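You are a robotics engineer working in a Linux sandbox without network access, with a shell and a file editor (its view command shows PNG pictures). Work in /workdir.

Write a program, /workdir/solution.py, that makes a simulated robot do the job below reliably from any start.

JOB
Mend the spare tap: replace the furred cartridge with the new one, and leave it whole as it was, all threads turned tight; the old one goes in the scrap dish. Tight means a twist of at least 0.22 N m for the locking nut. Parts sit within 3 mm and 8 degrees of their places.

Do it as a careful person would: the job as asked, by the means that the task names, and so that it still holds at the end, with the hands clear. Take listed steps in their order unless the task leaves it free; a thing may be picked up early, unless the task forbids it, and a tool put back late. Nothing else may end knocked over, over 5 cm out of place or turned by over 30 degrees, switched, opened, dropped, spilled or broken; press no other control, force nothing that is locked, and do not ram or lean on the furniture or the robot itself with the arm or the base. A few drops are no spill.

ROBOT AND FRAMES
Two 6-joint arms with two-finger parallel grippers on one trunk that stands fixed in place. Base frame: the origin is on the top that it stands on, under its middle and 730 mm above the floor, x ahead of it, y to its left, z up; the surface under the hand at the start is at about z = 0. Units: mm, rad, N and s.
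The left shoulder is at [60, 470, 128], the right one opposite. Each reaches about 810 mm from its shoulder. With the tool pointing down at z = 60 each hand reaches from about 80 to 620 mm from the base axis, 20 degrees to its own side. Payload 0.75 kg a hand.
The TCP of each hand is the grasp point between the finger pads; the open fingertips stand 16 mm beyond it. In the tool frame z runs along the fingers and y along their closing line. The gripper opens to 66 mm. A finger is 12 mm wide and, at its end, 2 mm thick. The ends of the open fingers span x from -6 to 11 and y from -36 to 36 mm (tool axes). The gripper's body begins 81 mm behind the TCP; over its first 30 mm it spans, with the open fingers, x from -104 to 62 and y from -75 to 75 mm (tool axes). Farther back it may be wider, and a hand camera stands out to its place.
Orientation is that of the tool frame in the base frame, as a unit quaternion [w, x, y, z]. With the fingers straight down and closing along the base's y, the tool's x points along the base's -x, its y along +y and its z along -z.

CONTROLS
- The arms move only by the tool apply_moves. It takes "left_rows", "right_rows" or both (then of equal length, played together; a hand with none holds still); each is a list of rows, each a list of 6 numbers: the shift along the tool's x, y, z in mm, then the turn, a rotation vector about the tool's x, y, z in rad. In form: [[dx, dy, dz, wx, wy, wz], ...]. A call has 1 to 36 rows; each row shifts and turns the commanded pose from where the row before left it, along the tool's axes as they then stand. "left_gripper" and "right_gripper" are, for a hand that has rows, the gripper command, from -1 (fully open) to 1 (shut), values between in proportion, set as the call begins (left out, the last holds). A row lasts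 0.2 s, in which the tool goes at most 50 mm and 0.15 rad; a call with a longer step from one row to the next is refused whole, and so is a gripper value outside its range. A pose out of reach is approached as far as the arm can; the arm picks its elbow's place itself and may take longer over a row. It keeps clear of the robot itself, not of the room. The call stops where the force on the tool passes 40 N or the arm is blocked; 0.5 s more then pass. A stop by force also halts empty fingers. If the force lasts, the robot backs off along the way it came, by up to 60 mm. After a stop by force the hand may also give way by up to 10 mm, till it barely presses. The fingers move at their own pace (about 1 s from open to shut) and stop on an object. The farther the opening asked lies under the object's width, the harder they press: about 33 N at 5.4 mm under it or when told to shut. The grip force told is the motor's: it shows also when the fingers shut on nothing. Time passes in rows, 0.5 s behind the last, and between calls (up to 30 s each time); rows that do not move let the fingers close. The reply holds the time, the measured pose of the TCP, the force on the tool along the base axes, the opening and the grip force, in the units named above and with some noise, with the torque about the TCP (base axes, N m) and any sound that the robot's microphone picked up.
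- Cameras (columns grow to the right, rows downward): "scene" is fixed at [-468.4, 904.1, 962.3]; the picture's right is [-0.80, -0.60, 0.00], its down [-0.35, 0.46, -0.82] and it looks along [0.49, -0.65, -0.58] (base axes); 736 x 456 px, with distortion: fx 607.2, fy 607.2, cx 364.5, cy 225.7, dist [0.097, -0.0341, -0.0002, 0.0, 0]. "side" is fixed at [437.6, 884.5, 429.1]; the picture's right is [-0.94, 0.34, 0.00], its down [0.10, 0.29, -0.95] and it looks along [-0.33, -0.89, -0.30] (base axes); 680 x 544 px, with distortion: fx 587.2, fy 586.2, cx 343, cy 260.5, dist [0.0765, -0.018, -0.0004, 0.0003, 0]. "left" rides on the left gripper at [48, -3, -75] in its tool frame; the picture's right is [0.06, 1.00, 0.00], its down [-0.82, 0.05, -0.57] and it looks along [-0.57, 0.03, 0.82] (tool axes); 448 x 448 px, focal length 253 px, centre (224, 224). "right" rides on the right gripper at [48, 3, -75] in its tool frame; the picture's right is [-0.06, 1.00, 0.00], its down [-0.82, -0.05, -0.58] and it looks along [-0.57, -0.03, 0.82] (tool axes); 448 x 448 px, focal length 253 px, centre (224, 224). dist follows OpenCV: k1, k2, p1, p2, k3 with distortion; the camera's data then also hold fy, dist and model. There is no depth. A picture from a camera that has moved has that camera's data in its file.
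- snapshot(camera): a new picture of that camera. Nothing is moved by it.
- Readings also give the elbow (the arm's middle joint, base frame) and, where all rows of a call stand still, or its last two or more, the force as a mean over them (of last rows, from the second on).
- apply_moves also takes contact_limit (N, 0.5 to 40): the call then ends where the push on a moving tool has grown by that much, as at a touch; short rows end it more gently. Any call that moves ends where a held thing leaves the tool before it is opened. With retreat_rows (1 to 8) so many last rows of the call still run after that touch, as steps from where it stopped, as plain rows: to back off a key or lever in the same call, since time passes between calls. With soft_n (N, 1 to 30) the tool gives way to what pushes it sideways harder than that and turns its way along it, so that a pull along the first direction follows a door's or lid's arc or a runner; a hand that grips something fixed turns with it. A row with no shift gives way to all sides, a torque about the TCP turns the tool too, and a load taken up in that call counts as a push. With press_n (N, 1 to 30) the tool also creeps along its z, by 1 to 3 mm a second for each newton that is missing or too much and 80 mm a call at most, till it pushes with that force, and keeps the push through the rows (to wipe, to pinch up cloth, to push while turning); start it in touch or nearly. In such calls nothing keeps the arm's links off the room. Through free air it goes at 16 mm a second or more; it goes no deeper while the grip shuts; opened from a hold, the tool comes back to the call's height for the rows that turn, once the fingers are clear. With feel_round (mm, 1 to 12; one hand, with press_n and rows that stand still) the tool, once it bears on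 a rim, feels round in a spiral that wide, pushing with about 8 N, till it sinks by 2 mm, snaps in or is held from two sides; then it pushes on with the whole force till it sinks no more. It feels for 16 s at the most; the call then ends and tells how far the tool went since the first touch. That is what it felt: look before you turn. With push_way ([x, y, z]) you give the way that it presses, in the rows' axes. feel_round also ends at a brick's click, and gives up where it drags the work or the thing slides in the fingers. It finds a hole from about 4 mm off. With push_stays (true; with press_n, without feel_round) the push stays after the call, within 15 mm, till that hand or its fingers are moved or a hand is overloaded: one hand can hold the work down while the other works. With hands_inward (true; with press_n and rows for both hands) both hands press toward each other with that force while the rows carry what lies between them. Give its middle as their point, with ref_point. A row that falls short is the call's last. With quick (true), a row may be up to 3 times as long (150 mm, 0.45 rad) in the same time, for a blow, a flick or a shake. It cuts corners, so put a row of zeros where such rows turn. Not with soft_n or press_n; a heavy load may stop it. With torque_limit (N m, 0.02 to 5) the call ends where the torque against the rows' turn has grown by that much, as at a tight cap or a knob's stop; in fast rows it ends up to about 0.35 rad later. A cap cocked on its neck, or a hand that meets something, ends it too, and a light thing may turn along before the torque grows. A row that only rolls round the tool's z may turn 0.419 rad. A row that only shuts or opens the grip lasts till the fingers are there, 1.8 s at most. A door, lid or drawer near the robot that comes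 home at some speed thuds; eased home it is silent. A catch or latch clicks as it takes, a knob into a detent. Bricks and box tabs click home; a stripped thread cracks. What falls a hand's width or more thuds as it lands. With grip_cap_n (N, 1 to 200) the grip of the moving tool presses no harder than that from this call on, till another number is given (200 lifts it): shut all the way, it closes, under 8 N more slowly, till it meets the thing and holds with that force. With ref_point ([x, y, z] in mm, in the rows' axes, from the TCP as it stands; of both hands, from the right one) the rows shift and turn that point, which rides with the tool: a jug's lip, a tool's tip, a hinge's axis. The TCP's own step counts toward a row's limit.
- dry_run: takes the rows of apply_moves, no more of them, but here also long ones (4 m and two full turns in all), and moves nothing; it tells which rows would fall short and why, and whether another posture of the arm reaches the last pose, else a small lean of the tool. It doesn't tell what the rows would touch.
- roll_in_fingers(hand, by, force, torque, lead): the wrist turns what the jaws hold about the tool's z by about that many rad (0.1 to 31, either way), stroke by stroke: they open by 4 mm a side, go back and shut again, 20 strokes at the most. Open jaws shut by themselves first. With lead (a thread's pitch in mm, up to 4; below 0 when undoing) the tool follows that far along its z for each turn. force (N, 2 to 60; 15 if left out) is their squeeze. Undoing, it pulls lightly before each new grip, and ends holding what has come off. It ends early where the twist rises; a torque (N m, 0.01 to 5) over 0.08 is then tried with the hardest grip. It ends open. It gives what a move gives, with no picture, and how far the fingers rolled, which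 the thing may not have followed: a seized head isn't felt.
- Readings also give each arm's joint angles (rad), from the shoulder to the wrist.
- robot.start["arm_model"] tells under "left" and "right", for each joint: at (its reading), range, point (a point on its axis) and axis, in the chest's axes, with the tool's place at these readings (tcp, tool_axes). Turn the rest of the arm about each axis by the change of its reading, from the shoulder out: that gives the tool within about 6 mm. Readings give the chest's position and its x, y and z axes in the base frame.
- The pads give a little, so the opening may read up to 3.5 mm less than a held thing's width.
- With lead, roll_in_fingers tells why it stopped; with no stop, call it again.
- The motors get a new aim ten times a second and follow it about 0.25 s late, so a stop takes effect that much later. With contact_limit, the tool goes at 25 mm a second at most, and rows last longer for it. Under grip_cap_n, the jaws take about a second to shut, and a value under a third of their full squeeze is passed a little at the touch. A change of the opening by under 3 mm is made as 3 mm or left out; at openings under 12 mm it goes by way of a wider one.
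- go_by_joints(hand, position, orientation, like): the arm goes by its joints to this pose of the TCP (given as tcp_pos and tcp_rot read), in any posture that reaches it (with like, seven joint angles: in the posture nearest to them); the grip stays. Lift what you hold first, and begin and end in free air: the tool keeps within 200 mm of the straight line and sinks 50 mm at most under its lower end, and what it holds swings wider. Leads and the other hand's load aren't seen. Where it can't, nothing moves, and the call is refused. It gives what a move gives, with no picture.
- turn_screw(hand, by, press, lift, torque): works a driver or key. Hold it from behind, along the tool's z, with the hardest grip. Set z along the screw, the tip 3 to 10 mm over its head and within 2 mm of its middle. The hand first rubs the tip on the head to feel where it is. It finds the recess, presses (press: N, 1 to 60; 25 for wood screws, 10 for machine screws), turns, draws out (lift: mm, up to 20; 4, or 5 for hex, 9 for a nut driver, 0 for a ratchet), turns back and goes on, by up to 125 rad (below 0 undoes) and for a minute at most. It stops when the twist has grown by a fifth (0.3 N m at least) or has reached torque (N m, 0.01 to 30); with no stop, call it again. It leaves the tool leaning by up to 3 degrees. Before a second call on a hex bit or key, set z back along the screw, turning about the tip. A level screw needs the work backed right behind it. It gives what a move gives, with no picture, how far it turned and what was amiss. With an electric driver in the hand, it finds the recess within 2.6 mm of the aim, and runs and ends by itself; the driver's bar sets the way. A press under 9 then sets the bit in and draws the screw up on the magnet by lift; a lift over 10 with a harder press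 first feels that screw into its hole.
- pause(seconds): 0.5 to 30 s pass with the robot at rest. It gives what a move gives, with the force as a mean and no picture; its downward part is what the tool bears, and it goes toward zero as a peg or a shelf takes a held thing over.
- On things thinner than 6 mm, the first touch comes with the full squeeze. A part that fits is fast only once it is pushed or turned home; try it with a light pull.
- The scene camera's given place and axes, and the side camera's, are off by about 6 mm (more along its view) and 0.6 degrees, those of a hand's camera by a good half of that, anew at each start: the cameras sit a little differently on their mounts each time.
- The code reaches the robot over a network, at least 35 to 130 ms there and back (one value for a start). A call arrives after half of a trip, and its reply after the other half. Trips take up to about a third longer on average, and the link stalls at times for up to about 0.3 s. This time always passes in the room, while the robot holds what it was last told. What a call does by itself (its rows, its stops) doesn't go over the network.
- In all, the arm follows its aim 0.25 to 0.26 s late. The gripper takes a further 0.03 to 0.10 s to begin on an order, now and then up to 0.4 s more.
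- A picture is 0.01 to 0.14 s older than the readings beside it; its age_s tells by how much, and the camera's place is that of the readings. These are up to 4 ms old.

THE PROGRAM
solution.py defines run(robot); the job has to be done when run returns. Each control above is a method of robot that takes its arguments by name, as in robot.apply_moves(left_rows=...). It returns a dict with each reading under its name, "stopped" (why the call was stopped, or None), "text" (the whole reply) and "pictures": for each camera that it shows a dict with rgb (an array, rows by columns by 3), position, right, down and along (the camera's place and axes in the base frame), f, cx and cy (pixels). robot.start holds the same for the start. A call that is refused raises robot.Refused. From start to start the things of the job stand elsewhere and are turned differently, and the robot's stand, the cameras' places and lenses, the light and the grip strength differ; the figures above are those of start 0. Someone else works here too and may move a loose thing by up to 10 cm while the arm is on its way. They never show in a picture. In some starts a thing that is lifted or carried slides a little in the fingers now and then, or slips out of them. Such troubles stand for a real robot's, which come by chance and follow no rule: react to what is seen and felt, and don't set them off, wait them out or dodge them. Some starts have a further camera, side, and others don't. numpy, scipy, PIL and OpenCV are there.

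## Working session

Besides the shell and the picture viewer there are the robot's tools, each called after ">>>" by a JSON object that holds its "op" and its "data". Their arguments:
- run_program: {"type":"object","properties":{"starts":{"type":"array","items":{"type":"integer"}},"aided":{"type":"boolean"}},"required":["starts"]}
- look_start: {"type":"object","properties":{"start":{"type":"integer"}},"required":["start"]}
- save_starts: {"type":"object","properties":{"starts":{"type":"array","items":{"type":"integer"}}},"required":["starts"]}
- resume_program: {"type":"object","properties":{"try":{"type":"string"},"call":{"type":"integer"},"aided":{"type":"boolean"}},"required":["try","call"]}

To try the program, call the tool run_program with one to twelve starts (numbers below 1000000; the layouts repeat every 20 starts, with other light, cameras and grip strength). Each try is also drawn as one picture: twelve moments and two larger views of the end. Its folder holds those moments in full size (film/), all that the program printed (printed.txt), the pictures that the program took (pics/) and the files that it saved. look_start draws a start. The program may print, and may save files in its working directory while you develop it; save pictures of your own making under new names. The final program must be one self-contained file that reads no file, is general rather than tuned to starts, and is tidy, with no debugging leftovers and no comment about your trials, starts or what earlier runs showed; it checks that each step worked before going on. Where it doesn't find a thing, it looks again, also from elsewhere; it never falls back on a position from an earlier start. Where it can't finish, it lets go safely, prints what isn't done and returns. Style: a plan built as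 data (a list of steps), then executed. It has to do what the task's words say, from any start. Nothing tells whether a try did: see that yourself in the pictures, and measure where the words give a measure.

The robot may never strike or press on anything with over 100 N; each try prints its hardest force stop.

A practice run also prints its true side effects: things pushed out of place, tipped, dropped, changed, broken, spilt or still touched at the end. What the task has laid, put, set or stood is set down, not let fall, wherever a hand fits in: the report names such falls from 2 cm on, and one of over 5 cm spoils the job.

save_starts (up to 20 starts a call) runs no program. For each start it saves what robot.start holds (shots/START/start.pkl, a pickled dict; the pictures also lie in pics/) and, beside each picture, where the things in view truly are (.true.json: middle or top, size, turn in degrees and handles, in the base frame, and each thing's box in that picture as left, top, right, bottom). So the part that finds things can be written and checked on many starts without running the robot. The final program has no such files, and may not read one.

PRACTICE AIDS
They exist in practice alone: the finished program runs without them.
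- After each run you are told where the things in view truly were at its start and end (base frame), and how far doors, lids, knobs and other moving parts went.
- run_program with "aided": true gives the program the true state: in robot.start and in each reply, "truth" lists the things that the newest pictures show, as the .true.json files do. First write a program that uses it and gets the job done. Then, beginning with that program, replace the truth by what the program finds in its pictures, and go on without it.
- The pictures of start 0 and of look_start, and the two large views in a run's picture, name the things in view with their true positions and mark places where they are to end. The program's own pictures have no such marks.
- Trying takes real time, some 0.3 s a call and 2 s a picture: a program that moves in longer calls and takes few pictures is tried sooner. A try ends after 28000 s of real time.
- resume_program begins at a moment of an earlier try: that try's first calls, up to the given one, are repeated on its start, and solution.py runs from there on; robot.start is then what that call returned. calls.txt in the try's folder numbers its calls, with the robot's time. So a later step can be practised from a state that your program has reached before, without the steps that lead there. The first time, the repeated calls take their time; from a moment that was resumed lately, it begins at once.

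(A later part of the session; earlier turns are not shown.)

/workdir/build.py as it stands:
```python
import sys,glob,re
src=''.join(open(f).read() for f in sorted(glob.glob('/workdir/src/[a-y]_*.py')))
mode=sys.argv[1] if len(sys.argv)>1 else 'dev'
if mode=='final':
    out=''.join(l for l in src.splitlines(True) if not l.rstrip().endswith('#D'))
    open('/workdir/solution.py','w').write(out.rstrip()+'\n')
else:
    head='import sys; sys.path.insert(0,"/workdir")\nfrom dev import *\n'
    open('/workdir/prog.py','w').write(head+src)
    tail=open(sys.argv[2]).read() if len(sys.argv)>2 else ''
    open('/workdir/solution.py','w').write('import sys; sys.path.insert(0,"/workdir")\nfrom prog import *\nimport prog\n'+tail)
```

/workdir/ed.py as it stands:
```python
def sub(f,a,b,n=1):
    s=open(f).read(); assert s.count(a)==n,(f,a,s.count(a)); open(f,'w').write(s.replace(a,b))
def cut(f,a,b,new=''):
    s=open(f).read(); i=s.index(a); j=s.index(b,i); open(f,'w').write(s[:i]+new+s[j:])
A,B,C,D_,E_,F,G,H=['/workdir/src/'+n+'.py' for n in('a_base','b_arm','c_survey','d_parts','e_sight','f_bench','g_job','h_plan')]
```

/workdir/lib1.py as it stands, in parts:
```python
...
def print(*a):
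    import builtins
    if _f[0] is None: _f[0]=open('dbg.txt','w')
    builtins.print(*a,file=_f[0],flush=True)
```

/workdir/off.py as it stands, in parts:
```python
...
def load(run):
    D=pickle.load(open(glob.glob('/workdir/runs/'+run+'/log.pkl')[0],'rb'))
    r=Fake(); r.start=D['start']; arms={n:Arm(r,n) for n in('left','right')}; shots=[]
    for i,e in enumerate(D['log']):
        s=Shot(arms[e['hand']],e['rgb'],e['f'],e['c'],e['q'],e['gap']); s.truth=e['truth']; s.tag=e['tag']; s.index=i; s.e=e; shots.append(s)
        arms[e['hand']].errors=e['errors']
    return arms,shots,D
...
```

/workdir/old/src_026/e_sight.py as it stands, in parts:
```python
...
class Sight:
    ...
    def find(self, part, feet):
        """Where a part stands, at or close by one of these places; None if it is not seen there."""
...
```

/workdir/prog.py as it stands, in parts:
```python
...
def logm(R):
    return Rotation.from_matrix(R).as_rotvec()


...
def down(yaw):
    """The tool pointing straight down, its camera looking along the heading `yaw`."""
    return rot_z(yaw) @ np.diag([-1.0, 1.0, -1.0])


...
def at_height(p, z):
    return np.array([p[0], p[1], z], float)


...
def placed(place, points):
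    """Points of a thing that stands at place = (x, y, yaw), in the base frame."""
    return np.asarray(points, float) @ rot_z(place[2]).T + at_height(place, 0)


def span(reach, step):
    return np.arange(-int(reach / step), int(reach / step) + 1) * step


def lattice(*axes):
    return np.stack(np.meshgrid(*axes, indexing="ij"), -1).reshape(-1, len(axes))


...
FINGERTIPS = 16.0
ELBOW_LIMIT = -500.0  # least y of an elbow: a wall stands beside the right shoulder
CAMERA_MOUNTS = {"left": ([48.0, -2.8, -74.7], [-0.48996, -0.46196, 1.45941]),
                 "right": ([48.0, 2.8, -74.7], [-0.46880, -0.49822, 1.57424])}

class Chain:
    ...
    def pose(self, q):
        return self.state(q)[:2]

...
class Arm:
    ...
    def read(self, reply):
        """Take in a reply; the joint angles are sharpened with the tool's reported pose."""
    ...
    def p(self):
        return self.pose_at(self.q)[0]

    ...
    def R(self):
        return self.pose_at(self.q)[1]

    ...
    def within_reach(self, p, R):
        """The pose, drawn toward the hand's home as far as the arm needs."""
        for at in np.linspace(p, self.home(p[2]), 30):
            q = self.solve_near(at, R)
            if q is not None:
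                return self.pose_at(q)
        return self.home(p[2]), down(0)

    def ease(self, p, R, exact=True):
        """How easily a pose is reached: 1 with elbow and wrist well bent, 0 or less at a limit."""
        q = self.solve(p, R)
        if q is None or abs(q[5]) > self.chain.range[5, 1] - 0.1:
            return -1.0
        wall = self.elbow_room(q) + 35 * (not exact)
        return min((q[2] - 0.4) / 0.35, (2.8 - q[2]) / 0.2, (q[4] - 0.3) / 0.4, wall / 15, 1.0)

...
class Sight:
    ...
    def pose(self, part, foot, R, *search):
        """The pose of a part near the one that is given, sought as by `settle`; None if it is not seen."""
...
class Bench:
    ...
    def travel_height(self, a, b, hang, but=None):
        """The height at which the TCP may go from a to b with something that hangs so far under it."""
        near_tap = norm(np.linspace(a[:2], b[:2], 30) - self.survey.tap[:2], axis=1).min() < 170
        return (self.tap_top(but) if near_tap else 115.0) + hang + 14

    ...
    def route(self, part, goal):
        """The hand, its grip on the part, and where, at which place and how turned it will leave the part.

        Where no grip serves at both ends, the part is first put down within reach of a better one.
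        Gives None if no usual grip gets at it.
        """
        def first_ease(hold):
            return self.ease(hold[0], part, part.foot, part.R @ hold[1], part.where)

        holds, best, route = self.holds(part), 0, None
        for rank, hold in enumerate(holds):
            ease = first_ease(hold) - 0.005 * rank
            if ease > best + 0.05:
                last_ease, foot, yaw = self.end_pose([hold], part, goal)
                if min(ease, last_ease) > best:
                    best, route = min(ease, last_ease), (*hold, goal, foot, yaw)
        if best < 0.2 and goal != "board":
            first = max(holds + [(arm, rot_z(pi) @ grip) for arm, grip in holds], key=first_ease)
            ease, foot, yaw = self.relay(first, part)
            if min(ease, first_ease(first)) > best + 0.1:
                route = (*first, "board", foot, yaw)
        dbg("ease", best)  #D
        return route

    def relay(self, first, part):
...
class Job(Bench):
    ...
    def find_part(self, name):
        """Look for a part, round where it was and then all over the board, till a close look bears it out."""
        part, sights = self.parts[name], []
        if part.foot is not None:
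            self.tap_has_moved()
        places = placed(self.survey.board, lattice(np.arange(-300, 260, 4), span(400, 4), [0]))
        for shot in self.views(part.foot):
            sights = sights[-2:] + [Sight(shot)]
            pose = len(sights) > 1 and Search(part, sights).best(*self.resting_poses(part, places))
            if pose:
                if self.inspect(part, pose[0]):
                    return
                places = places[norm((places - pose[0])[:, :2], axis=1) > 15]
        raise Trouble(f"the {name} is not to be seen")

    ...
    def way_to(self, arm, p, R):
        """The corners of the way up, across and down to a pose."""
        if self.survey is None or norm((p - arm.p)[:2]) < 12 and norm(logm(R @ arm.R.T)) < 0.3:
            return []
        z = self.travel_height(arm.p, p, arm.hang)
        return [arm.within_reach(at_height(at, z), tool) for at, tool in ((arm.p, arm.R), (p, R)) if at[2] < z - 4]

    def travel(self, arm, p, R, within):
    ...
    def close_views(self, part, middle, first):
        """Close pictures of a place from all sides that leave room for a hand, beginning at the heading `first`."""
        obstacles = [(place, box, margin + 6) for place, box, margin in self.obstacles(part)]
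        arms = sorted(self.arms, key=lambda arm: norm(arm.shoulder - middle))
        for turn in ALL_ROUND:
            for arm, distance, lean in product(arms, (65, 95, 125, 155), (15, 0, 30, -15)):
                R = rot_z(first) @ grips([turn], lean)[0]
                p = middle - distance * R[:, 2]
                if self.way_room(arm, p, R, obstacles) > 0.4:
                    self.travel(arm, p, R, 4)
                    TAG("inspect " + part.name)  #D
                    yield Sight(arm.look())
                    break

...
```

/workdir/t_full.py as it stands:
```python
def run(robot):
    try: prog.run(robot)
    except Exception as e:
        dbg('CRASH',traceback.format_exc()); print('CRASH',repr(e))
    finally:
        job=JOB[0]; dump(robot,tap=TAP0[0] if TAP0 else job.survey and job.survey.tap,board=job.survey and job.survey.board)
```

```bash
cd /workdir && python3 - <<'E'
import json,glob
for s in range(20):
    T={}
    for f in glob.glob(f'shots/{s}/pics/*.true.json')+glob.glob(f'shots/{s}/*.true.json'):
        d=json.load(open(f)); 
        for t in (d if isinstance(d,list) else d['things']):
            if 'centre' in t: T[t['name']]=t
    if s==0: print(list(T))
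    b=[t for n,t in T.items() if 'dome' in n][0]['centre']
    for n,t in T.items():
        if 'leaf' in n or 'sheet' in n or 'card' in n: print(s,n,[round(t['centre'][0]-b[0]-50),round(t['centre'][1]-b[1]-10),t['centre'][2]],t.get('size'),t['yaw'],t.get('tilt'),t['foot_top_z'])
E
```

```text
['new cartridge', 'dome cover', 'tap lever', 'tap body', 'tap board', 'spare tap leaflet', 'scrap dish']
0 spare tap leaflet [267, 177, 133.0] [420.0, 193.0, 265.0] -92.0 0 [0.0, 265.0]
1 spare tap leaflet [255, 221, 133.0] [420.0, 193.0, 265.0] -85.0 0 [0.0, 265.0]
2 spare tap leaflet [244, 267, 133.0] [420.0, 193.0, 265.0] -89.0 0 [0.0, 265.0]
3 spare tap leaflet [238, 272, 133.0] [420.0, 193.0, 265.0] -90.0 0 [0.0, 265.0]
4 spare tap leaflet [272, 152, 133.0] [420.0, 193.0, 265.0] -92.0 0 [0.0, 265.0]
5 spare tap leaflet [274, 190, 133.0] [420.0, 193.0, 265.0] -91.0 0 [0.0, 265.0]
6 spare tap leaflet [256, 212, 133.0] [420.0, 193.0, 265.0] -90.0 0 [0.0, 265.0]
7 spare tap leaflet [279, 262, 133.0] [420.0, 193.0, 265.0] -88.0 0 [0.0, 265.0]
8 spare tap leaflet [283, 164, 133.0] [420.0, 193.0, 265.0] -90.0 0 [0.0, 265.0]
9 spare tap leaflet [264, 175, 133.0] [420.0, 193.0, 265.0] -87.0 0 [0.0, 265.0]
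11 spare tap leaflet [242, 212, 133.0] [420.0, 193.0, 265.0] -89.0 0 [0.0, 265.0]
12 spare tap leaflet [250, 279, 133.0] [420.0, 193.0, 265.0] -93.0 0 [0.0, 265.0]
13 spare tap leaflet [266, 164, 133.0] [420.0, 193.0, 265.0] -95.0 0 [0.0, 265.0]
14 spare tap leaflet [254, 298, 133.0] [420.0, 193.0, 265.0] -93.0 0 [0.0, 265.0]
15 spare tap leaflet [277, 244, 133.0] [420.0, 193.0, 265.0] -91.0 0 [0.0, 265.0]
16 spare tap leaflet [246, 240, 133.0] [420.0, 193.0, 265.0] -92.0 0 [0.0, 265.0]
17 spare tap leaflet [242, 175, 133.0] [420.0, 193.0, 265.0] -89.0 0 [0.0, 265.0]
18 spare tap leaflet [256, 249, 133.0] [420.0, 193.0, 265.0] -89.0 0 [0.0, 265.0]
19 spare tap leaflet [265, 219, 133.0] [420.0, 193.0, 265.0] -94.0 0 [0.0, 265.0]
```

View /workdir/runs/030_start53/film.png

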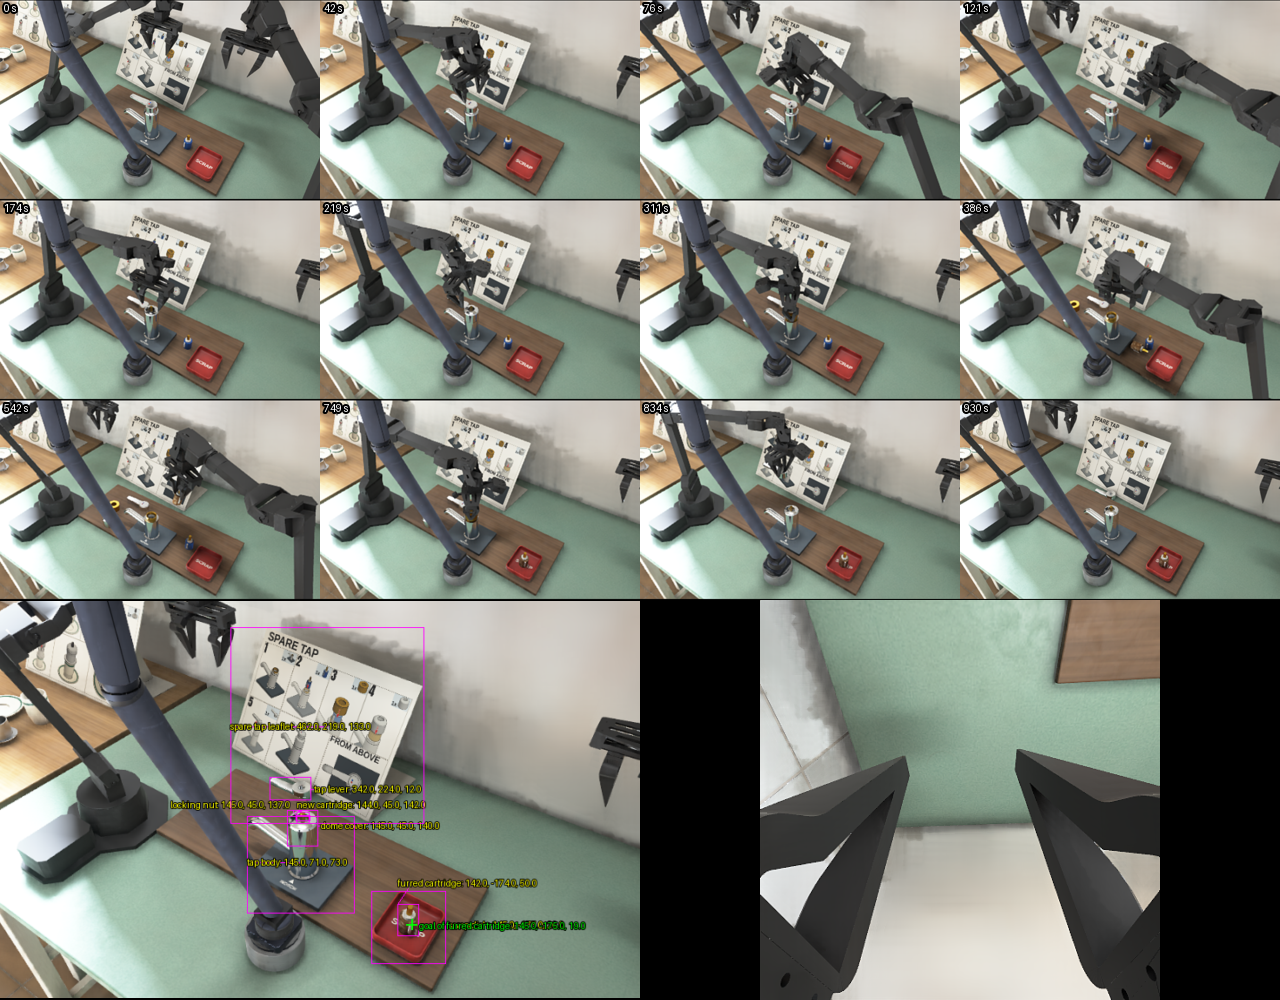

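```bash
cd /workdir && n=$(grep -n "STOP" runs/030_start46/dbg.txt | grep -v torque | head -1 | cut -d: -f1); sed -n "$((n-26)),$((n+8))p" runs/030_start46/dbg.txt | cut -c1-170; for s in 44 59; do grep -E "DROPPED|FOUND" runs/030_start$s/dbg.txt | cut -c1-250; done
```

```text
POSE 48 inspect new cartridge | new cartridge 0.53 [151.3  -8.2  28. ] err [ 0.8 -0.  -1. ] yaw -12.7 tilt 0.0/0
rib -74 -6.0 9
r t 467.9 lee 25 to [166.  -16.2 121.8] e [-0.4 -2.6 -0.2] [-0.2 -0.1  0.1] F [3.  9.  3.2] gap 66.0
rib -73 9.0 31
POSE 49 inspect new cartridge | new cartridge 0.49 [149.9  -7.1  28. ] err [-0.6  1.1 -1. ] yaw -12.7 tilt 0.0/0
rib -73 9.0 31
r t 476.0 lee 25 to [166.  -16.2 121.8] e [-0.4  1.3  0. ] [-0.   0.  -0.1] F [3.2 8.3 1.7] gap 66.0
rib -10 0.0 14
POSE 50 inspect new cartridge | new cartridge 0.38 [151.   -8.1  28. ] err [ 0.5  0.1 -1. ] yaw -12.7 tilt 0.0/0
rib -10 0.0 14
r t 485.4 lee 25 to [180.8   7.6 179.7] e [-0.1  0.5  1.2] [ 0.  -0.  -0.2] F [0.6 1.  0.4] gap 66.0
rib 70 16.0 28
POSE 51 inspect new cartridge | new cartridge 0.49 [149.6  -8.8  28. ] err [-0.9 -0.6 -1. ] yaw -12.7 tilt 0.0/0
rib 70 16.0 28
r t 491.0 lee 25 to [151.  -23.8 121.8] e [-1.   0.3  0.4] [-0.1  0.   0.3] F [2.2 5.7 1.4] gap 66.0
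rib -75 1.0 26
POSE 52 inspect new cartridge | new cartridge 0.48 [151.5  -6.9  28. ] err [ 1.   1.3 -1. ] yaw -12.7 tilt 0.0/0
rib -75 1.0 26
ease 0.09141041217633691
ROUTE new cartridge board -> board left [30.  0.] [243.9  88.3  15. ] -1.3104830357394404
r t 496.1 lee 25 to [ 310. -390.  300.] e [ 0.  -1.4  1.4] [-1.2 -0.4 -0.4] F [3.  1.2 1.5] gap 66.0
l t 503.2 lee 25 to [151.5  -6.9 120. ] e [5.  1.8 1.4] [-0.3  1.2  0.3] F [ 0.2  0.3 -1.3] gap 49.0
l t 504.7 lee 20 to [151.5  -6.9 120. ] e [0.6 0.3 1.7] [-0.1 -0.   0.1] F [-0.9 -1.9 -1.7] gap 49.0
rib 20 99.0 161
POSE 53 above new cartridge | new cartridge 0.40 [151.3  -8.9  28. ] err [ 0.7 -0.7 -1. ] yaw 39.3 tilt 0.0/0
l t 508.9 lee 25 to [151.3  -8.9  69. ] e [-16.4   3.1 -22.6] [2.3 1.7 0.5] F [10.4 -9.2 18.2] gap 49.0
STOP stopped in row 6 (left hand): the force on the tool passed its limit at 40 N (the readings are from after the stop); the commanded pose is now the measured one 510.7
TROUBLE stopped in row 6 (left hand): the force on the tool passed its limit at 40 N (the readings are from after the stop); the commanded pose is now the measured one [(
bear 0 at [174.2  -6.4  80.3] F [ 1.4 -4.6  7.4] gap 48.8
l t 514.9 lee 25 to [173.5  -5.1 119.8] e [ 0.4 -3.1 16.9] [-2.  -1.1 -0.8] F [-1.3  4.1 -3.1] gap 49.0
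l t 516.7 lee 20 to [173.5  -5.1 119.8] e [0.3 0.4 2.3] [-0.  -0.6 -0.6] F [ 0.  -1.5 -2.6] gap 49.0
l t 519.0 lee 25 to [173.1  -5.5 161. ] e [ 0.6 -1.5  1.4] [-0.  -0.2 -0.2] F [-0.2  0.9 -2.1] gap 49.0
===== fit the new cartridge 218
l t 524.3 lee 25 to [310. 390. 300.] e [-2.6 -1.3  0.9] [ 1.4 -0.7 -0.3] F [ 2.6 -1.  -0.4] gap 66.0
r t 529.5 lee 25 to [164.  -19.9 121.8] e [ 2.1 -1.3  2. ] [ 0.5  0.3 -0.4] F [ 3.7 11.9  2.9] gap 66.0
FOUND new cartridge board [129.6 -79.   15. ] [ 0.  0. 10.] {'name': 'new cartridge', 'centre': [124.0, -80.0, 46.0], 'size': [30.0, 33.0, 62.0], 'yaw': -90.0, 'tilt': 0, 'foot_top_z': [15.0, 77.0]}
DROPPED ('dome', 'tap') [148.9  45.4 179.9]
FOUND dome tap [148.8  44.1 119.7] [ 0.  0. 10.] {'name': 'dome cover', 'centre': [145.0, 45.0, 141.0], 'size': [51.0, 51.0, 42.0], 'yaw': -90.0, 'tilt': 0, 'foot_top_z': [120.0, 162.0]}
DROPPED ('new cartridge', 'board') [132.8 -50.8 187.2]
FOUND new cartridge board [133.6 -51.3  15. ] [ 0.  0. 10.] {'name': 'new cartridge', 'centre': [128.0, -52.0, 46.0], 'size': [30.0, 33.0, 62.0], 'yaw': -104.0, 'tilt': 0, 'foot_top_z': [15.0, 77.0]}
FOUND dome board [168.5 225.7  15. ] [ 0.  0. 10.] {'name': 'dome cover', 'centre': [165.0, 226.0, 36.0], 'size': [51.0, 51.0, 42.0], 'yaw': -91.0, 'tilt': 0, 'foot_top_z': [15.0, 57.0]}
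DROPPED ('lever', 'board') [191.7  93.7 206.2]
FOUND lever askew [308.6 135.2  36.1] [-9.6 -2.7 -0.2] {'name': 'tap lever', 'centre': [285.0, 162.0, 31.0], 'size': [109.0, 42.0, 24.0], 'yaw': -74.0, 'tilt': 90, 'foot_top_z': [3.0, 60.0]}
FOUND new cartridge board [ 160.2 -159.2   15. ] [ 0.  0. 10.] {'name': 'new cartridge', 'centre': [158.0, -158.0, 46.0], 'size': [30.0, 33.0, 62.0], 'yaw': 0.0, 'tilt': 0, 'foot_top_z': [15.0, 77.0]}
DROPPED ('lever', 'tap') [ 188.6 -140.8  207. ]
FOUND lever askew [156.1 -85.7  50.2] [-7.6 -6.4  0.1] {'name': 'tap lever', 'centre': [126.0, -69.0, 33.0], 'size': [109.0, 42.0, 24.0], 'yaw': -50.0, 'tilt': 90, 'foot_top_z': [-12.0, 79.0]}
```

```bash
cd /workdir && cp -r src old/src_030 && python3 - <<'E'
from ed import *
sub(A if 'ELBOW_LIMIT =' in open(A).read() else B,'''ELBOW_LIMIT = -500.0  # least y of an elbow: a wall stands beside the right shoulder
''','''ELBOW_LIMIT = -500.0  # least y of an elbow: a wall stands beside the right shoulder
BACK_LIMIT, TURN_LIMIT = 30.0, 140.0  # least x of a hand, and of one that turns: the mast stands at x = 0
''')
sub(B,'''        if q is None or abs(q[5]) > self.chain.range[5, 1] - 0.1:''','''        if q is None or abs(q[5]) > self.chain.range[5, 1] - 0.1 or p[0] < BACK_LIMIT:''')
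sub(G,'''        """The corners of the way up, across and down to a pose."""
        if self.survey is None or norm((p - arm.p)[:2]) < 12 and norm(logm(R @ arm.R.T)) < 0.3:
            return []
        z = self.travel_height(arm.p, p, arm.hang)
        return [arm.within_reach(at_height(at, z), tool) for at, tool in ((arm.p, arm.R), (p, R)) if at[2] < z - 4]
''','''        """The corners of the way to a pose: up, out from the mast, across, in and down."""
        def way_out(at, tool):
            corners = [at, at_height(at, max(at[2], z))]
            if abs(at[1]) < TURN_LIMIT + 40:
                corners.append(np.maximum(corners[1], [TURN_LIMIT, at[1], z]))
            return [arm.within_reach(b, tool) for a, b in zip(corners, corners[1:]) if norm(b - a) > 4]

        if self.survey is None or norm((p - arm.p)[:2]) < 12 and norm(logm(R @ arm.R.T)) < 0.3:
            return []
        z = self.travel_height(arm.p, p, arm.hang)
        return way_out(arm.p, arm.R) + way_out(p, R)[::-1]
''')
sub(G,'''(15, 0, 30, -15))''','''(15, 0, 30))''')
sub(G,'''        places = placed(self.survey.board, lattice(np.arange(-300, 260, 4), span(400, 4), [0]))
''','''        places = placed(self.survey.board, lattice(span(260, 4), span(400, 4), [0]))
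        places = places[places[:, 0] > BACK_LIMIT]
''')
sub(F,'''                route = (*first, "board", foot, yaw)
        dbg("ease", best)  #D
        return route
''','''                route = (*first, "board", foot, yaw)
        dbg("ease", best, route and first_ease(route[:2]))  #D
        return route if route and (part.where == "tap" or first_ease(route[:2]) > 0.25) else None
''')
E
python3 build.py dev t_full.py; cat r2.py; timeout 500 python3 r2.py | cut -c1-200
```

```text
from off import *
import json
E=[]
prog.dbg=lambda *a: E.append(a[1]) if a[0]=='ease' else None
arms,shots,D=load('019_start7')
r=Fake(); r.start=D['start']
for st in range(20):
    T={}
    for f in glob.glob(f'shots/{st}/**/*.true.json',recursive=True): T.update(things(json.load(open(f))))
    j=Job(r); tap=np.r_[T['dome cover']['centre'][:2],0.]; j.survey=Survey(tap); j.survey.board=tap+[50,10,0]; j.arms.sort(key=lambda a:norm(a.shoulder[:2]-tap[:2]))
    j.dish=at_height(T['scrap dish']['centre'],radians(T['scrap dish']['yaw'])); n=j.parts['new cartridge']; n.foot=at_height(T['new cartridge']['centre'],15); n.R=rot_z(radians(T['new cartridge']['yaw']+90)); n.where='board'
    out=[]
    for text,act,args in PLAN[3:-1]:
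        p=j.parts[args[0]]; goal=args[1]
        if p.where=='tap': p.foot=j.on_axis(p.seat)
        try: arm,g,stop,foot,yaw=j.route(p,goal)
        except Trouble as e: out.append('FAIL'); break
        out.append(f"{arm.name[0]}{np.degrees(heading(-g[:,0])):.0f}/{np.degrees(np.arccos(-g[2,2])):.0f}"+('RELAY' if stop!=goal else '')+(str((foot-tap).round()[:2].astype(int).tolist()) if goal=='board' else ''))
        out[-1]+='(%.1f)'%E[-1]
        p.where,p.foot,p.R=goal,foot,rot_z(yaw)
    print(st,tap[:2],' '.join(out))
0 [145.  45.] l-90/0[110, 120](1.0) l-0/0[-40, 180](1.0) l-0/0[35, 220](1.0) r30/15(1.0) r30/15(1.0) l-0/0(1.0) l-0/0(1.0) l-90/0(1.0)
1 [245.  45.] l-90/0[-40, 250](1.0) l-0/0[50, 170](1.0) l-0/0[110, 110](1.0) r30/15(1.0) r30/15(1.0) l-0/0(1.0) l-0/0(1.0) l-90/0(1.0)
2 [145.  45.] l-90/0[110, 120](1.0) l-0/0[-40, 180](1.0) l-0/0[35, 220](1.0) r30/15(0.9) l30/15(0.4) l-0/0(1.0) l-0/0(1.0) l-90/0(1.0)
3 [245.  45.] l-90/0[-40, 250](1.0) l-0/0[50, 170](1.0) l-0/0[110, 110](1.0) r30/15(0.9) r30/15(1.0) l-0/0(1.0) l-0/0(1.0) l-90/0(1.0)
4 [145.  45.] l-90/0[110, 120](1.0) l-0/0[-40, 180](1.0) l-0/0[35, 220](1.0) r30/15(0.9) r30/15(1.0) l-0/0(1.0) l-0/0(1.0) l-90/0(1.0)
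5 [195.  45.] l-90/0[110, 120](1.0) l-0/0[-40, 180](1.0) l-0/0[35, 220](1.0) r15/15(1.0) r30/15(1.0) l-0/0(1.0) l-0/0(1.0) l-90/0(1.0)
6 [145.  45.] l-90/0[110, 120](1.0) l-0/0[-40, 180](1.0) l-0/0[35, 220](1.0) r30/15(0.9) r15/15(1.0) l-0/0(1.0) l-0/0(1.0) l-90/0(1.0)
7 [195.  45.] l-90/0[110, 120](1.0) l-0/0[-40, 180](1.0) l-0/0[35, 220](1.0) r15/15(1.0) l-30/15(1.0) l-0/0(1.0) l-0/0(1.0) l-90/0(1.0)
8 [145.  45.] l-90/0[110, 120](1.0) l-0/0[-40, 180](1.0) l-0/0[35, 220](1.0) r30/15(0.9) r-0/15(1.0) l-0/0(1.0) l-0/0(1.0) l-90/0(1.0)
9 [195.  45.] l-90/0[110, 120](1.0) l-0/0[-40, 180](1.0) l-0/0[35, 220](1.0) r30/15(1.0) r30/15(1.0) l-0/0(1.0) l-0/0(1.0) l-90/0(1.0)
10 [195. -55.] r-90/0[80, -210](0.9) r90/0[125, -80](0.7) r-90/0[110, 40](0.8) r30/15(1.0) l-15/15(0.5) r-0/0(0.8) r-0/0(1.0) r-90/0(1.0)
11 [145.  45.] l-90/0[110, 120](1.0) l-0/0[-40, 180](1.0) l-0/0[35, 220](1.0) r30/15(1.0) l-30/0(0.9) l-0/0(1.0) l-0/0(1.0) l-90/0(1.0)
12 [195.  45.] l-90/0[110, 120](1.0) l-0/0[-40, 180](1.0) l-0/0[35, 220](1.0) r15/15(1.0) l30/15(1.0) l-0/0(1.0) l-0/0(1.0) l-90/0(1.0)
13 [145.  45.] l-90/0[110, 120](1.0) l-0/0[-40, 180](1.0) l-0/0[35, 220](1.0) r30/15(0.9) r30/15(1.0) l-0/0(1.0) l-0/0(1.0) l-90/0(1.0)
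14 [145.  45.] l-90/0[110, 120](1.0) l-0/0[-40, 180](1.0) l-0/0[35, 220](1.0) r30/15(0.9) r30/15(1.0) l-0/0(1.0) l-0/0(1.0) l-90/0(1.0)
15 [245.  45.] l-90/0[-40, 250](1.0) l-0/0[50, 170](1.0) l-0/0[110, 110](1.0) r30/15(1.0) r30/15(1.0) l-0/0(1.0) l-0/0(1.0) l-90/0(1.0)
16 [145.  45.] l-90/0[110, 120](1.0) l-0/0[-40, 180](1.0) l-0/0[35, 220](1.0) r30/15(0.9) r30/15(1.0) l-0/0(1.0) l-0/0(1.0) l-90/0(1.0)
17 [145.  45.] l-90/0[110, 120](1.0) l-0/0[-40, 180](1.0) l-0/0[35, 220](1.0) r30/15(0.9) r30/15(1.0) l-0/0(1.0) l-0/0(1.0) l-90/0(1.0)
18 [145.  45.] l-90/0[110, 120](1.0) l-0/0[-40, 180](1.0) l-0/0[35, 220](1.0) r30/15(0.9) r30/15(1.0) l-0/0(1.0) l-0/0(1.0) l-90/0(1.0)
19 [195. -55.] r-90/0[125, -50](1.0) r-0/0[95, -130](1.0) r-0/0[125, -220](1.0) r30/15(1.0) r30/15(1.0) r-0/0(1.0) r-0/0(1.0) r-90/0(1.0)
```

>>> {"op": "run_program", "data": {"starts": [76,77,78,79,80,81,82,83,84,85,86,87], "aided": true}}

```text
start 76: the program ran to its end; ended at 616 s after 307 calls; force stops 0; side effects: none; picture: runs/031_start76/film.png
truly, at the start (base frame, mm): new cartridge middle [166.0, -85.0, 46.0], turned 41.0 degrees; dome cover middle [145.0, 45.0, 140.0], turned -90.0 degrees; tap lever middle [145.0, 79.0, 173.0], turned -90.0 degrees; scrap dish top [145.0, -175.0, 19.0], turned -90.0 degrees; tap body middle [145.0, 71.0, 73.0], turned -90.0 degrees; scrap dish middle [145.0, -175.0, 26.0], turned -90.0 degrees; tap board middle [195.0, 55.0, 8.0], turned -90.0 degrees; spare tap leaflet middle [441.0, 295.0, 133.0], turned -92.0 degrees
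truly, at the end (base frame, mm): new cartridge middle [144.0, 46.0, 142.0], turned -90.0 degrees; dome cover middle [145.0, 45.0, 140.0], turned -90.0 degrees; tap lever middle [145.0, 79.0, 173.0], turned -90.0 degrees; furred cartridge middle [143.0, -170.0, 50.0], turned -57.0 degrees; scrap dish top [145.0, -175.0, 19.0], turned -90.0 degrees; spare tap leaflet middle [441.0, 295.0, 133.0], turned -92.0 degrees; scrap dish middle [145.0, -175.0, 26.0], turned -90.0 degrees
The tap is mended.

start 77: the program ran to its end; ended at 870 s after 413 calls; force stops 0; side effects: none; picture: runs/031_start77/film.png
truly, at the start (base frame, mm): new cartridge middle [124.0, -80.0, 46.0], turned -90.0 degrees; dome cover middle [145.0, 45.0, 140.0], turned -90.0 degrees; tap lever middle [145.0, 79.0, 173.0], turned -90.0 degrees; scrap dish top [145.0, -175.0, 19.0], turned -90.0 degrees; tap body middle [145.0, 71.0, 73.0], turned -90.0 degrees; spare tap leaflet middle [437.0, 230.0, 133.0], turned -89.0 degrees; scrap dish middle [145.0, -175.0, 26.0], turned -90.0 degrees; tap board middle [195.0, 55.0, 8.0], turned -90.0 degrees
truly, at the end (base frame, mm): new cartridge middle [143.0, 44.0, 142.0], turned -89.0 degrees; dome cover middle [145.0, 45.0, 140.0], turned -90.0 degrees; tap lever middle [145.0, 78.0, 173.0], turned -90.0 degrees; furred cartridge middle [144.0, -169.0, 50.0], turned -152.0 degrees; scrap dish top [145.0, -175.0, 19.0], turned -90.0 degrees; spare tap leaflet middle [437.0, 230.0, 133.0], turned -89.0 degrees; scrap dish middle [145.0, -175.0, 26.0], turned -90.0 degrees; tap body middle [145.0, 71.0, 73.0], turned -90.0 degrees
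Trying to put the old cartridge in the scrap dish: stopped in row 6 (right hand): the held thing left the tool; the commanded pose is now the measured one.
Trying to put the old cartridge in the scrap dish: stopped in row 7 (right hand): the held thing left the tool; the commanded pose is now the measured one.
The tap is mended.

start 78: the program ran to its end; ended at 610 s after 300 calls; force stops 0; side effects: none; picture: runs/031_start78/film.png
truly, at the start (base frame, mm): new cartridge middle [199.0, -88.0, 46.0], turned 44.0 degrees; dome cover middle [145.0, 45.0, 140.0], turned -90.0 degrees; tap lever middle [145.0, 79.0, 173.0], turned -90.0 degrees; scrap dish top [145.0, -175.0, 19.0], turned -90.0 degrees; tap body middle [145.0, 71.0, 73.0], turned -90.0 degrees; tap board middle [195.0, 55.0, 8.0], turned -90.0 degrees; scrap dish middle [145.0, -175.0, 26.0], turned -90.0 degrees; spare tap leaflet middle [451.0, 304.0, 133.0], turned -89.0 degrees
truly, at the end (base frame, mm): new cartridge middle [144.0, 45.0, 142.0], turned -89.0 degrees; dome cover middle [145.0, 45.0, 140.0], turned -90.0 degrees; tap lever middle [145.0, 79.0, 173.0], turned -90.0 degrees; furred cartridge middle [148.0, -179.0, 50.0], turned -60.0 degrees; scrap dish top [145.0, -175.0, 19.0], turned -90.0 degrees; spare tap leaflet middle [451.0, 304.0, 133.0], turned -89.0 degrees; scrap dish middle [145.0, -175.0, 26.0], turned -90.0 degrees; tap body middle [145.0, 71.0, 73.0], turned -90.0 degrees
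The tap is mended.

start 79: the program ran to its end; ended at 601 s after 306 calls; force stops 0; side effects: none; picture: runs/031_start79/film.png
truly, at the start (base frame, mm): new cartridge middle [158.0, -158.0, 46.0], turned 0.0 degrees; dome cover middle [195.0, -55.0, 140.0], turned -90.0 degrees; tap lever middle [195.0, -21.0, 173.0], turned -90.0 degrees; scrap dish top [195.0, -275.0, 19.0], turned -90.0 degrees; scrap dish middle [195.0, -275.0, 26.0], turned -90.0 degrees; spare tap leaflet middle [510.0, 174.0, 133.0], turned -94.0 degrees
truly, at the end (base frame, mm): new cartridge middle [194.0, -55.0, 142.0], turned -90.0 degrees; dome cover middle [195.0, -55.0, 140.0], turned -90.0 degrees; tap lever middle [195.0, -21.0, 173.0], turned -90.0 degrees; furred cartridge middle [199.0, -275.0, 50.0], turned 179.0 degrees; scrap dish top [195.0, -275.0, 19.0], turned -90.0 degrees; scrap dish middle [195.0, -275.0, 26.0], turned -90.0 degrees; spare tap leaflet middle [510.0, 174.0, 133.0], turned -94.0 degrees; tap body middle [195.0, -29.0, 73.0], turned -90.0 degrees; tap board middle [245.0, -45.0, 8.0], turned -90.0 degrees
The tap is mended.

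start 80: the program ran to its end; ended at 591 s after 293 calls; force stops 0; side effects: none; picture: runs/031_start80/film.png
truly, at the start (base frame, mm): new cartridge middle [201.0, -84.0, 46.0], turned -8.0 degrees; dome cover middle [145.0, 45.0, 140.0], turned -90.0 degrees; tap lever middle [145.0, 79.0, 173.0], turned -90.0 degrees; scrap dish top [110.0, -175.0, 19.0], turned -8.0 degrees; tap body middle [145.0, 71.0, 73.0], turned -90.0 degrees; tap board middle [195.0, 55.0, 8.0], turned -90.0 degrees; spare tap leaflet middle [462.0, 233.0, 133.0], turned -92.0 degrees; scrap dish middle [110.0, -175.0, 26.0], turned -8.0 degrees
truly, at the end (base frame, mm): new cartridge middle [143.0, 46.0, 142.0], turned -89.0 degrees; dome cover middle [145.0, 45.0, 140.0], turned -90.0 degrees; tap lever middle [145.0, 79.0, 173.0], turned -90.0 degrees; furred cartridge middle [112.0, -173.0, 50.0], turned -90.0 degrees; scrap dish top [110.0, -175.0, 19.0], turned -8.0 degrees; spare tap leaflet middle [462.0, 233.0, 133.0], turned -92.0 degrees; scrap dish middle [110.0, -175.0, 26.0], turned -8.0 degrees
The tap is mended.

start 81: the program ran to its end; ended at 608 s after 308 calls; force stops 0; side effects: none; picture: runs/031_start81/film.png
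truly, at the start (base frame, mm): new cartridge middle [318.0, -114.0, 46.0], turned 57.0 degrees; dome cover middle [245.0, 45.0, 140.0], turned -90.0 degrees; tap lever middle [245.0, 79.0, 173.0], turned -90.0 degrees; scrap dish top [189.0, -161.0, 19.0], turned -99.0 degrees; tap body middle [245.0, 71.0, 73.0], turned -90.0 degrees; scrap dish middle [189.0, -161.0, 26.0], turned -99.0 degrees; tap board middle [295.0, 55.0, 8.0], turned -90.0 degrees; spare tap leaflet middle [551.0, 275.0, 133.0], turned -85.0 degrees
truly, at the end (base frame, mm): new cartridge middle [244.0, 45.0, 142.0], turned -91.0 degrees; dome cover middle [245.0, 45.0, 140.0], turned -90.0 degrees; tap lever middle [246.0, 79.0, 173.0], turned -91.0 degrees; furred cartridge middle [193.0, -165.0, 50.0], turned -91.0 degrees; scrap dish top [189.0, -161.0, 19.0], turned -99.0 degrees; spare tap leaflet middle [551.0, 275.0, 133.0], turned -85.0 degrees; scrap dish middle [189.0, -161.0, 26.0], turned -99.0 degrees; tap body middle [245.0, 71.0, 73.0], turned -90.0 degrees
The tap is mended.

start 82: the program ran to its end; ended at 678 s after 331 calls; force stops 0; side effects: none; picture: runs/031_start82/film.png
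truly, at the start (base frame, mm): new cartridge middle [121.0, -97.0, 46.0], turned 93.0 degrees; dome cover middle [145.0, 45.0, 140.0], turned -90.0 degrees; tap lever middle [145.0, 79.0, 173.0], turned -90.0 degrees; scrap dish top [145.0, -175.0, 19.0], turned -90.0 degrees; tap body middle [145.0, 71.0, 73.0], turned -90.0 degrees; scrap dish middle [145.0, -175.0, 26.0], turned -90.0 degrees; tap board middle [195.0, 55.0, 8.0], turned -90.0 degrees; spare tap leaflet middle [439.0, 322.0, 133.0], turned -89.0 degrees
truly, at the end (base frame, mm): new cartridge middle [144.0, 45.0, 142.0], turned -89.0 degrees; dome cover middle [145.0, 45.0, 140.0], turned -90.0 degrees; tap lever middle [145.0, 79.0, 173.0], turned -90.0 degrees; furred cartridge middle [149.0, -175.0, 50.0], turned -60.0 degrees; scrap dish top [145.0, -175.0, 19.0], turned -90.0 degrees; spare tap leaflet middle [439.0, 322.0, 133.0], turned -89.0 degrees; scrap dish middle [145.0, -175.0, 26.0], turned -90.0 degrees
The tap is mended.

start 83: the program ran to its end; ended at 612 s after 312 calls; force stops 0; side effects: none; picture: runs/031_start83/film.png
truly, at the start (base frame, mm): new cartridge middle [311.0, -83.0, 46.0], turned 63.0 degrees; dome cover middle [245.0, 45.0, 140.0], turned -90.0 degrees; tap lever middle [245.0, 79.0, 173.0], turned -90.0 degrees; scrap dish top [202.0, -163.0, 19.0], turned 88.0 degrees; tap body middle [245.0, 71.0, 73.0], turned -90.0 degrees; scrap dish middle [202.0, -163.0, 26.0], turned 88.0 degrees; tap board middle [295.0, 55.0, 8.0], turned -90.0 degrees; spare tap leaflet middle [533.0, 327.0, 133.0], turned -90.0 degrees
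truly, at the end (base frame, mm): new cartridge middle [244.0, 45.0, 142.0], turned -91.0 degrees; dome cover middle [245.0, 45.0, 140.0], turned -90.0 degrees; tap lever middle [245.0, 78.0, 173.0], turned -89.0 degrees; furred cartridge middle [202.0, -161.0, 50.0], turned -90.0 degrees; scrap dish top [202.0, -163.0, 19.0], turned 88.0 degrees; spare tap leaflet middle [533.0, 327.0, 133.0], turned -90.0 degrees; scrap dish middle [202.0, -163.0, 26.0], turned 88.0 degrees; tap body middle [245.0, 71.0, 73.0], turned -90.0 degrees; tap board middle [295.0, 55.0, 8.0], turned -90.0 degrees
The tap is mended.

start 84: the program ran to its end; ended at 624 s after 304 calls; force stops 0; side effects: none; picture: runs/031_start84/film.png
truly, at the start (base frame, mm): new cartridge middle [124.0, -80.0, 46.0], turned -90.0 degrees; dome cover middle [145.0, 45.0, 140.0], turned -90.0 degrees; tap lever middle [145.0, 79.0, 173.0], turned -90.0 degrees; scrap dish top [145.0, -175.0, 19.0], turned -90.0 degrees; tap body middle [145.0, 71.0, 73.0], turned -90.0 degrees; spare tap leaflet middle [467.0, 207.0, 133.0], turned -92.0 degrees; scrap dish middle [145.0, -175.0, 26.0], turned -90.0 degrees; tap board middle [195.0, 55.0, 8.0], turned -90.0 degrees
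truly, at the end (base frame, mm): new cartridge middle [144.0, 46.0, 142.0], turned -90.0 degrees; dome cover middle [145.0, 45.0, 140.0], turned -90.0 degrees; tap lever middle [145.0, 79.0, 173.0], turned -90.0 degrees; furred cartridge middle [145.0, -170.0, 50.0], turned -56.0 degrees; scrap dish top [145.0, -175.0, 19.0], turned -90.0 degrees; spare tap leaflet middle [467.0, 207.0, 133.0], turned -92.0 degrees; scrap dish middle [145.0, -175.0, 26.0], turned -90.0 degrees; tap body middle [145.0, 71.0, 73.0], turned -90.0 degrees
The tap is mended.

start 85: the program ran to its end; ended at 653 s after 322 calls; force stops 0; side effects: none; picture: runs/031_start85/film.png
truly, at the start (base frame, mm): new cartridge middle [236.0, -99.0, 46.0], turned 166.0 degrees; dome cover middle [195.0, 45.0, 140.0], turned -90.0 degrees; tap lever middle [195.0, 79.0, 173.0], turned -90.0 degrees; scrap dish top [195.0, -175.0, 19.0], turned -90.0 degrees; tap body middle [195.0, 71.0, 73.0], turned -90.0 degrees; scrap dish middle [195.0, -175.0, 26.0], turned -90.0 degrees; tap board middle [245.0, 55.0, 8.0], turned -90.0 degrees; spare tap leaflet middle [519.0, 245.0, 133.0], turned -91.0 degrees
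truly, at the end (base frame, mm): new cartridge middle [194.0, 44.0, 142.0], turned -90.0 degrees; dome cover middle [195.0, 45.0, 140.0], turned -90.0 degrees; tap lever middle [195.0, 78.0, 173.0], turned -90.0 degrees; furred cartridge middle [195.0, -179.0, 50.0], turned -60.0 degrees; scrap dish top [195.0, -175.0, 19.0], turned -90.0 degrees; spare tap leaflet middle [519.0, 245.0, 133.0], turned -91.0 degrees; scrap dish middle [195.0, -175.0, 26.0], turned -90.0 degrees; tap body middle [195.0, 71.0, 73.0], turned -90.0 degrees; tap board middle [245.0, 55.0, 8.0], turned -90.0 degrees
The tap is mended.

start 86: the program ran to its end; ended at 662 s after 327 calls; force stops 0; side effects: none; picture: runs/031_start86/film.png
truly, at the start (base frame, mm): new cartridge middle [206.0, -95.0, 46.0], turned 179.0 degrees; dome cover middle [145.0, 45.0, 140.0], turned -90.0 degrees; tap lever middle [145.0, 79.0, 173.0], turned -90.0 degrees; scrap dish top [145.0, -175.0, 19.0], turned -90.0 degrees; tap body middle [145.0, 71.0, 73.0], turned -90.0 degrees; scrap dish middle [145.0, -175.0, 26.0], turned -90.0 degrees; tap board middle [195.0, 55.0, 8.0], turned -90.0 degrees; spare tap leaflet middle [451.0, 267.0, 133.0], turned -90.0 degrees
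truly, at the end (base frame, mm): new cartridge middle [144.0, 44.0, 142.0], turned -90.0 degrees; dome cover middle [145.0, 45.0, 140.0], turned -90.0 degrees; tap lever middle [145.0, 78.0, 173.0], turned -90.0 degrees; furred cartridge middle [147.0, -172.0, 50.0], turned -120.0 degrees; scrap dish top [145.0, -175.0, 19.0], turned -90.0 degrees; spare tap leaflet middle [451.0, 267.0, 133.0], turned -90.0 degrees; scrap dish middle [145.0, -175.0, 26.0], turned -90.0 degrees
The tap is mended.

start 87: the program ran to its end; ended at 685 s after 327 calls; force stops 0; side effects: none; picture: runs/031_start87/film.png
truly, at the start (base frame, mm): new cartridge middle [140.0, -74.0, 46.0], turned 160.0 degrees; dome cover middle [195.0, 45.0, 140.0], turned -90.0 degrees; tap lever middle [195.0, 79.0, 173.0], turned -90.0 degrees; scrap dish top [195.0, -175.0, 19.0], turned -90.0 degrees; tap body middle [195.0, 71.0, 73.0], turned -90.0 degrees; scrap dish middle [195.0, -175.0, 26.0], turned -90.0 degrees; tap board middle [245.0, 55.0, 8.0], turned -90.0 degrees; spare tap leaflet middle [524.0, 318.0, 133.0], turned -88.0 degrees
truly, at the end (base frame, mm): new cartridge middle [194.0, 45.0, 142.0], turned -91.0 degrees; dome cover middle [195.0, 45.0, 140.0], turned -90.0 degrees; tap lever middle [195.0, 79.0, 173.0], turned -90.0 degrees; furred cartridge middle [195.0, -173.0, 50.0], turned -120.0 degrees; scrap dish top [195.0, -175.0, 19.0], turned -90.0 degrees; spare tap leaflet middle [524.0, 318.0, 133.0], turned -88.0 degrees; scrap dish middle [195.0, -175.0, 26.0], turned -90.0 degrees; tap body middle [195.0, 71.0, 73.0], turned -90.0 degrees
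The tap is mended.
```

```bash
cd /workdir && cat > tq.py <<'E'
import sys,glob,re
for f in sorted(glob.glob(f'runs/{sys.argv[1]}*/dbg.txt')):
    L=open(f).read(); L=L[L.rfind('===== screw the'):]; L=L[:L.find('===== press')]
    st=[float(m.group(1)) for m in re.finditer(r'^stroke \[.*?\] \S+ (\S+) ',L,re.M)]
    ti=[float(m.group(1)) for m in re.finditer(r'^tighten (\S+)',L,re.M)]
    print(f[5:-8],'strokes',st,'tighten',ti,'crack' in L)
E
python3 tq.py 031; grep -hE "heard" runs/031_start*/dbg.txt | sed 's/[0-9.]*$//' | sort | uniq -c | sort -rn | head; grep -E "TROUBLE|FOUND|RETRIEVE|STIR|NO SNAP" runs/031_start*/dbg.txt | grep -v "FOUND new" | cut -c5-200
```

```text
031_start76 strokes [0.04, 0.03, 0.07, -0.29] tighten [0.18, 0.24, 0.32, 0.39, 0.4] False
031_start77 strokes [0.04, 0.05, 0.06, -0.25] tighten [0.31, 0.31, 0.39, 0.46] False
031_start78 strokes [0.01, 0.09, 0.1, 0.04, -0.19] tighten [0.15, 0.24, 0.27, 0.27, 0.37, 0.47] False
031_start79 strokes [0.04, 0.08, 0.05, -0.38] tighten [0.31, 0.41, 0.28, 0.42] False
031_start80 strokes [0.04, 0.02, 0.01, -0.21] tighten [0.21, 0.29, 0.4, 0.49] False
031_start81 strokes [0.08, 0.07, 0.06, -0.31] tighten [0.3, 0.41, 0.37] False
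031_start82 strokes [0.04, 0.05, 0.05, -0.26] tighten [0.22, 0.32, 0.38, 0.2, 0.27, 0.4] False
031_start83 strokes [0.04, 0.07, 0.03, -0.18] tighten [0.39, 0.49] False
031_start84 strokes [0.08, 0.09, 0.12, -0.3] tighten [0.29, 0.33, 0.29, 0.21, 0.29, 0.43, 0.46] False
031_start85 strokes [0.08, 0.02, 0.07, -0.22] tighten [0.41, 0.5] False
031_start86 strokes [0.06, 0.09, 0.05, -0.24] tighten [0.12, 0.15, 0.23, 0.34, 0.39, 0.48] False
031_start87 strokes [0.04, 0.07, 0.03, -0.34] tighten [0.27, 0.19, 0.3, 0.32, 0.4, 0.42] False
     24    heard snap 
     24    heard pop 
      1    heard thud 
/031_start76/dbg.txt:STIR 1.2 [-0.   0.3  0.3] [ 1.7 -6.7  3.2]
/031_start77/dbg.txt:TROUBLE stopped in row 6 (right hand): the held thing left the tool; the commanded pose is now the measured one [('bring', 1286), ('pick', 1556), ('rise', 1358), ('go', 379), 
/031_start77/dbg.txt:FOUND old cartridge tap [151.8  45.6 111.8] [ 0.  0. 10.] {'name': 'furred cartridge', 'centre': [143.0, 45.0, 142.0], 'size': [30.0, 33.0, 62.0], 'yaw': -91.0, 'tilt': 0, 'fo
/031_start77/dbg.txt:TROUBLE stopped in row 7 (right hand): the held thing left the tool; the commanded pose is now the measured one [('bring', 1290), ('find_dish', 1251), ('seek', 1424), ('views'
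/031_start77/dbg.txt:FOUND old cartridge askew [310.2 -93.5  31.6] [  0.6 -10.   -0.3] {'name': 'furred cartridge', 'centre': [305.0, -123.0, 29.0], 'size': [30.0, 33.0, 62.0], 'yaw': 3.0, 'tilt':
/031_start77/dbg.txt:RETRIEVE old cartridge right tool z [ 1.1 -2.3 -9.7] lean on part 105.0
```

```bash
cd /workdir && python3 build.py final && wc -l solution.py && awk 'length>120' solution.py | wc -l && grep -nE "dbg|TAG|log_|JOB" solution.py | head; python3 -m pyflakes solution.py 2>&1 | head; cp solution.py old/final_032.py
```

```text
1776 solution.py
1
python3.13: No module named pyflakes
```

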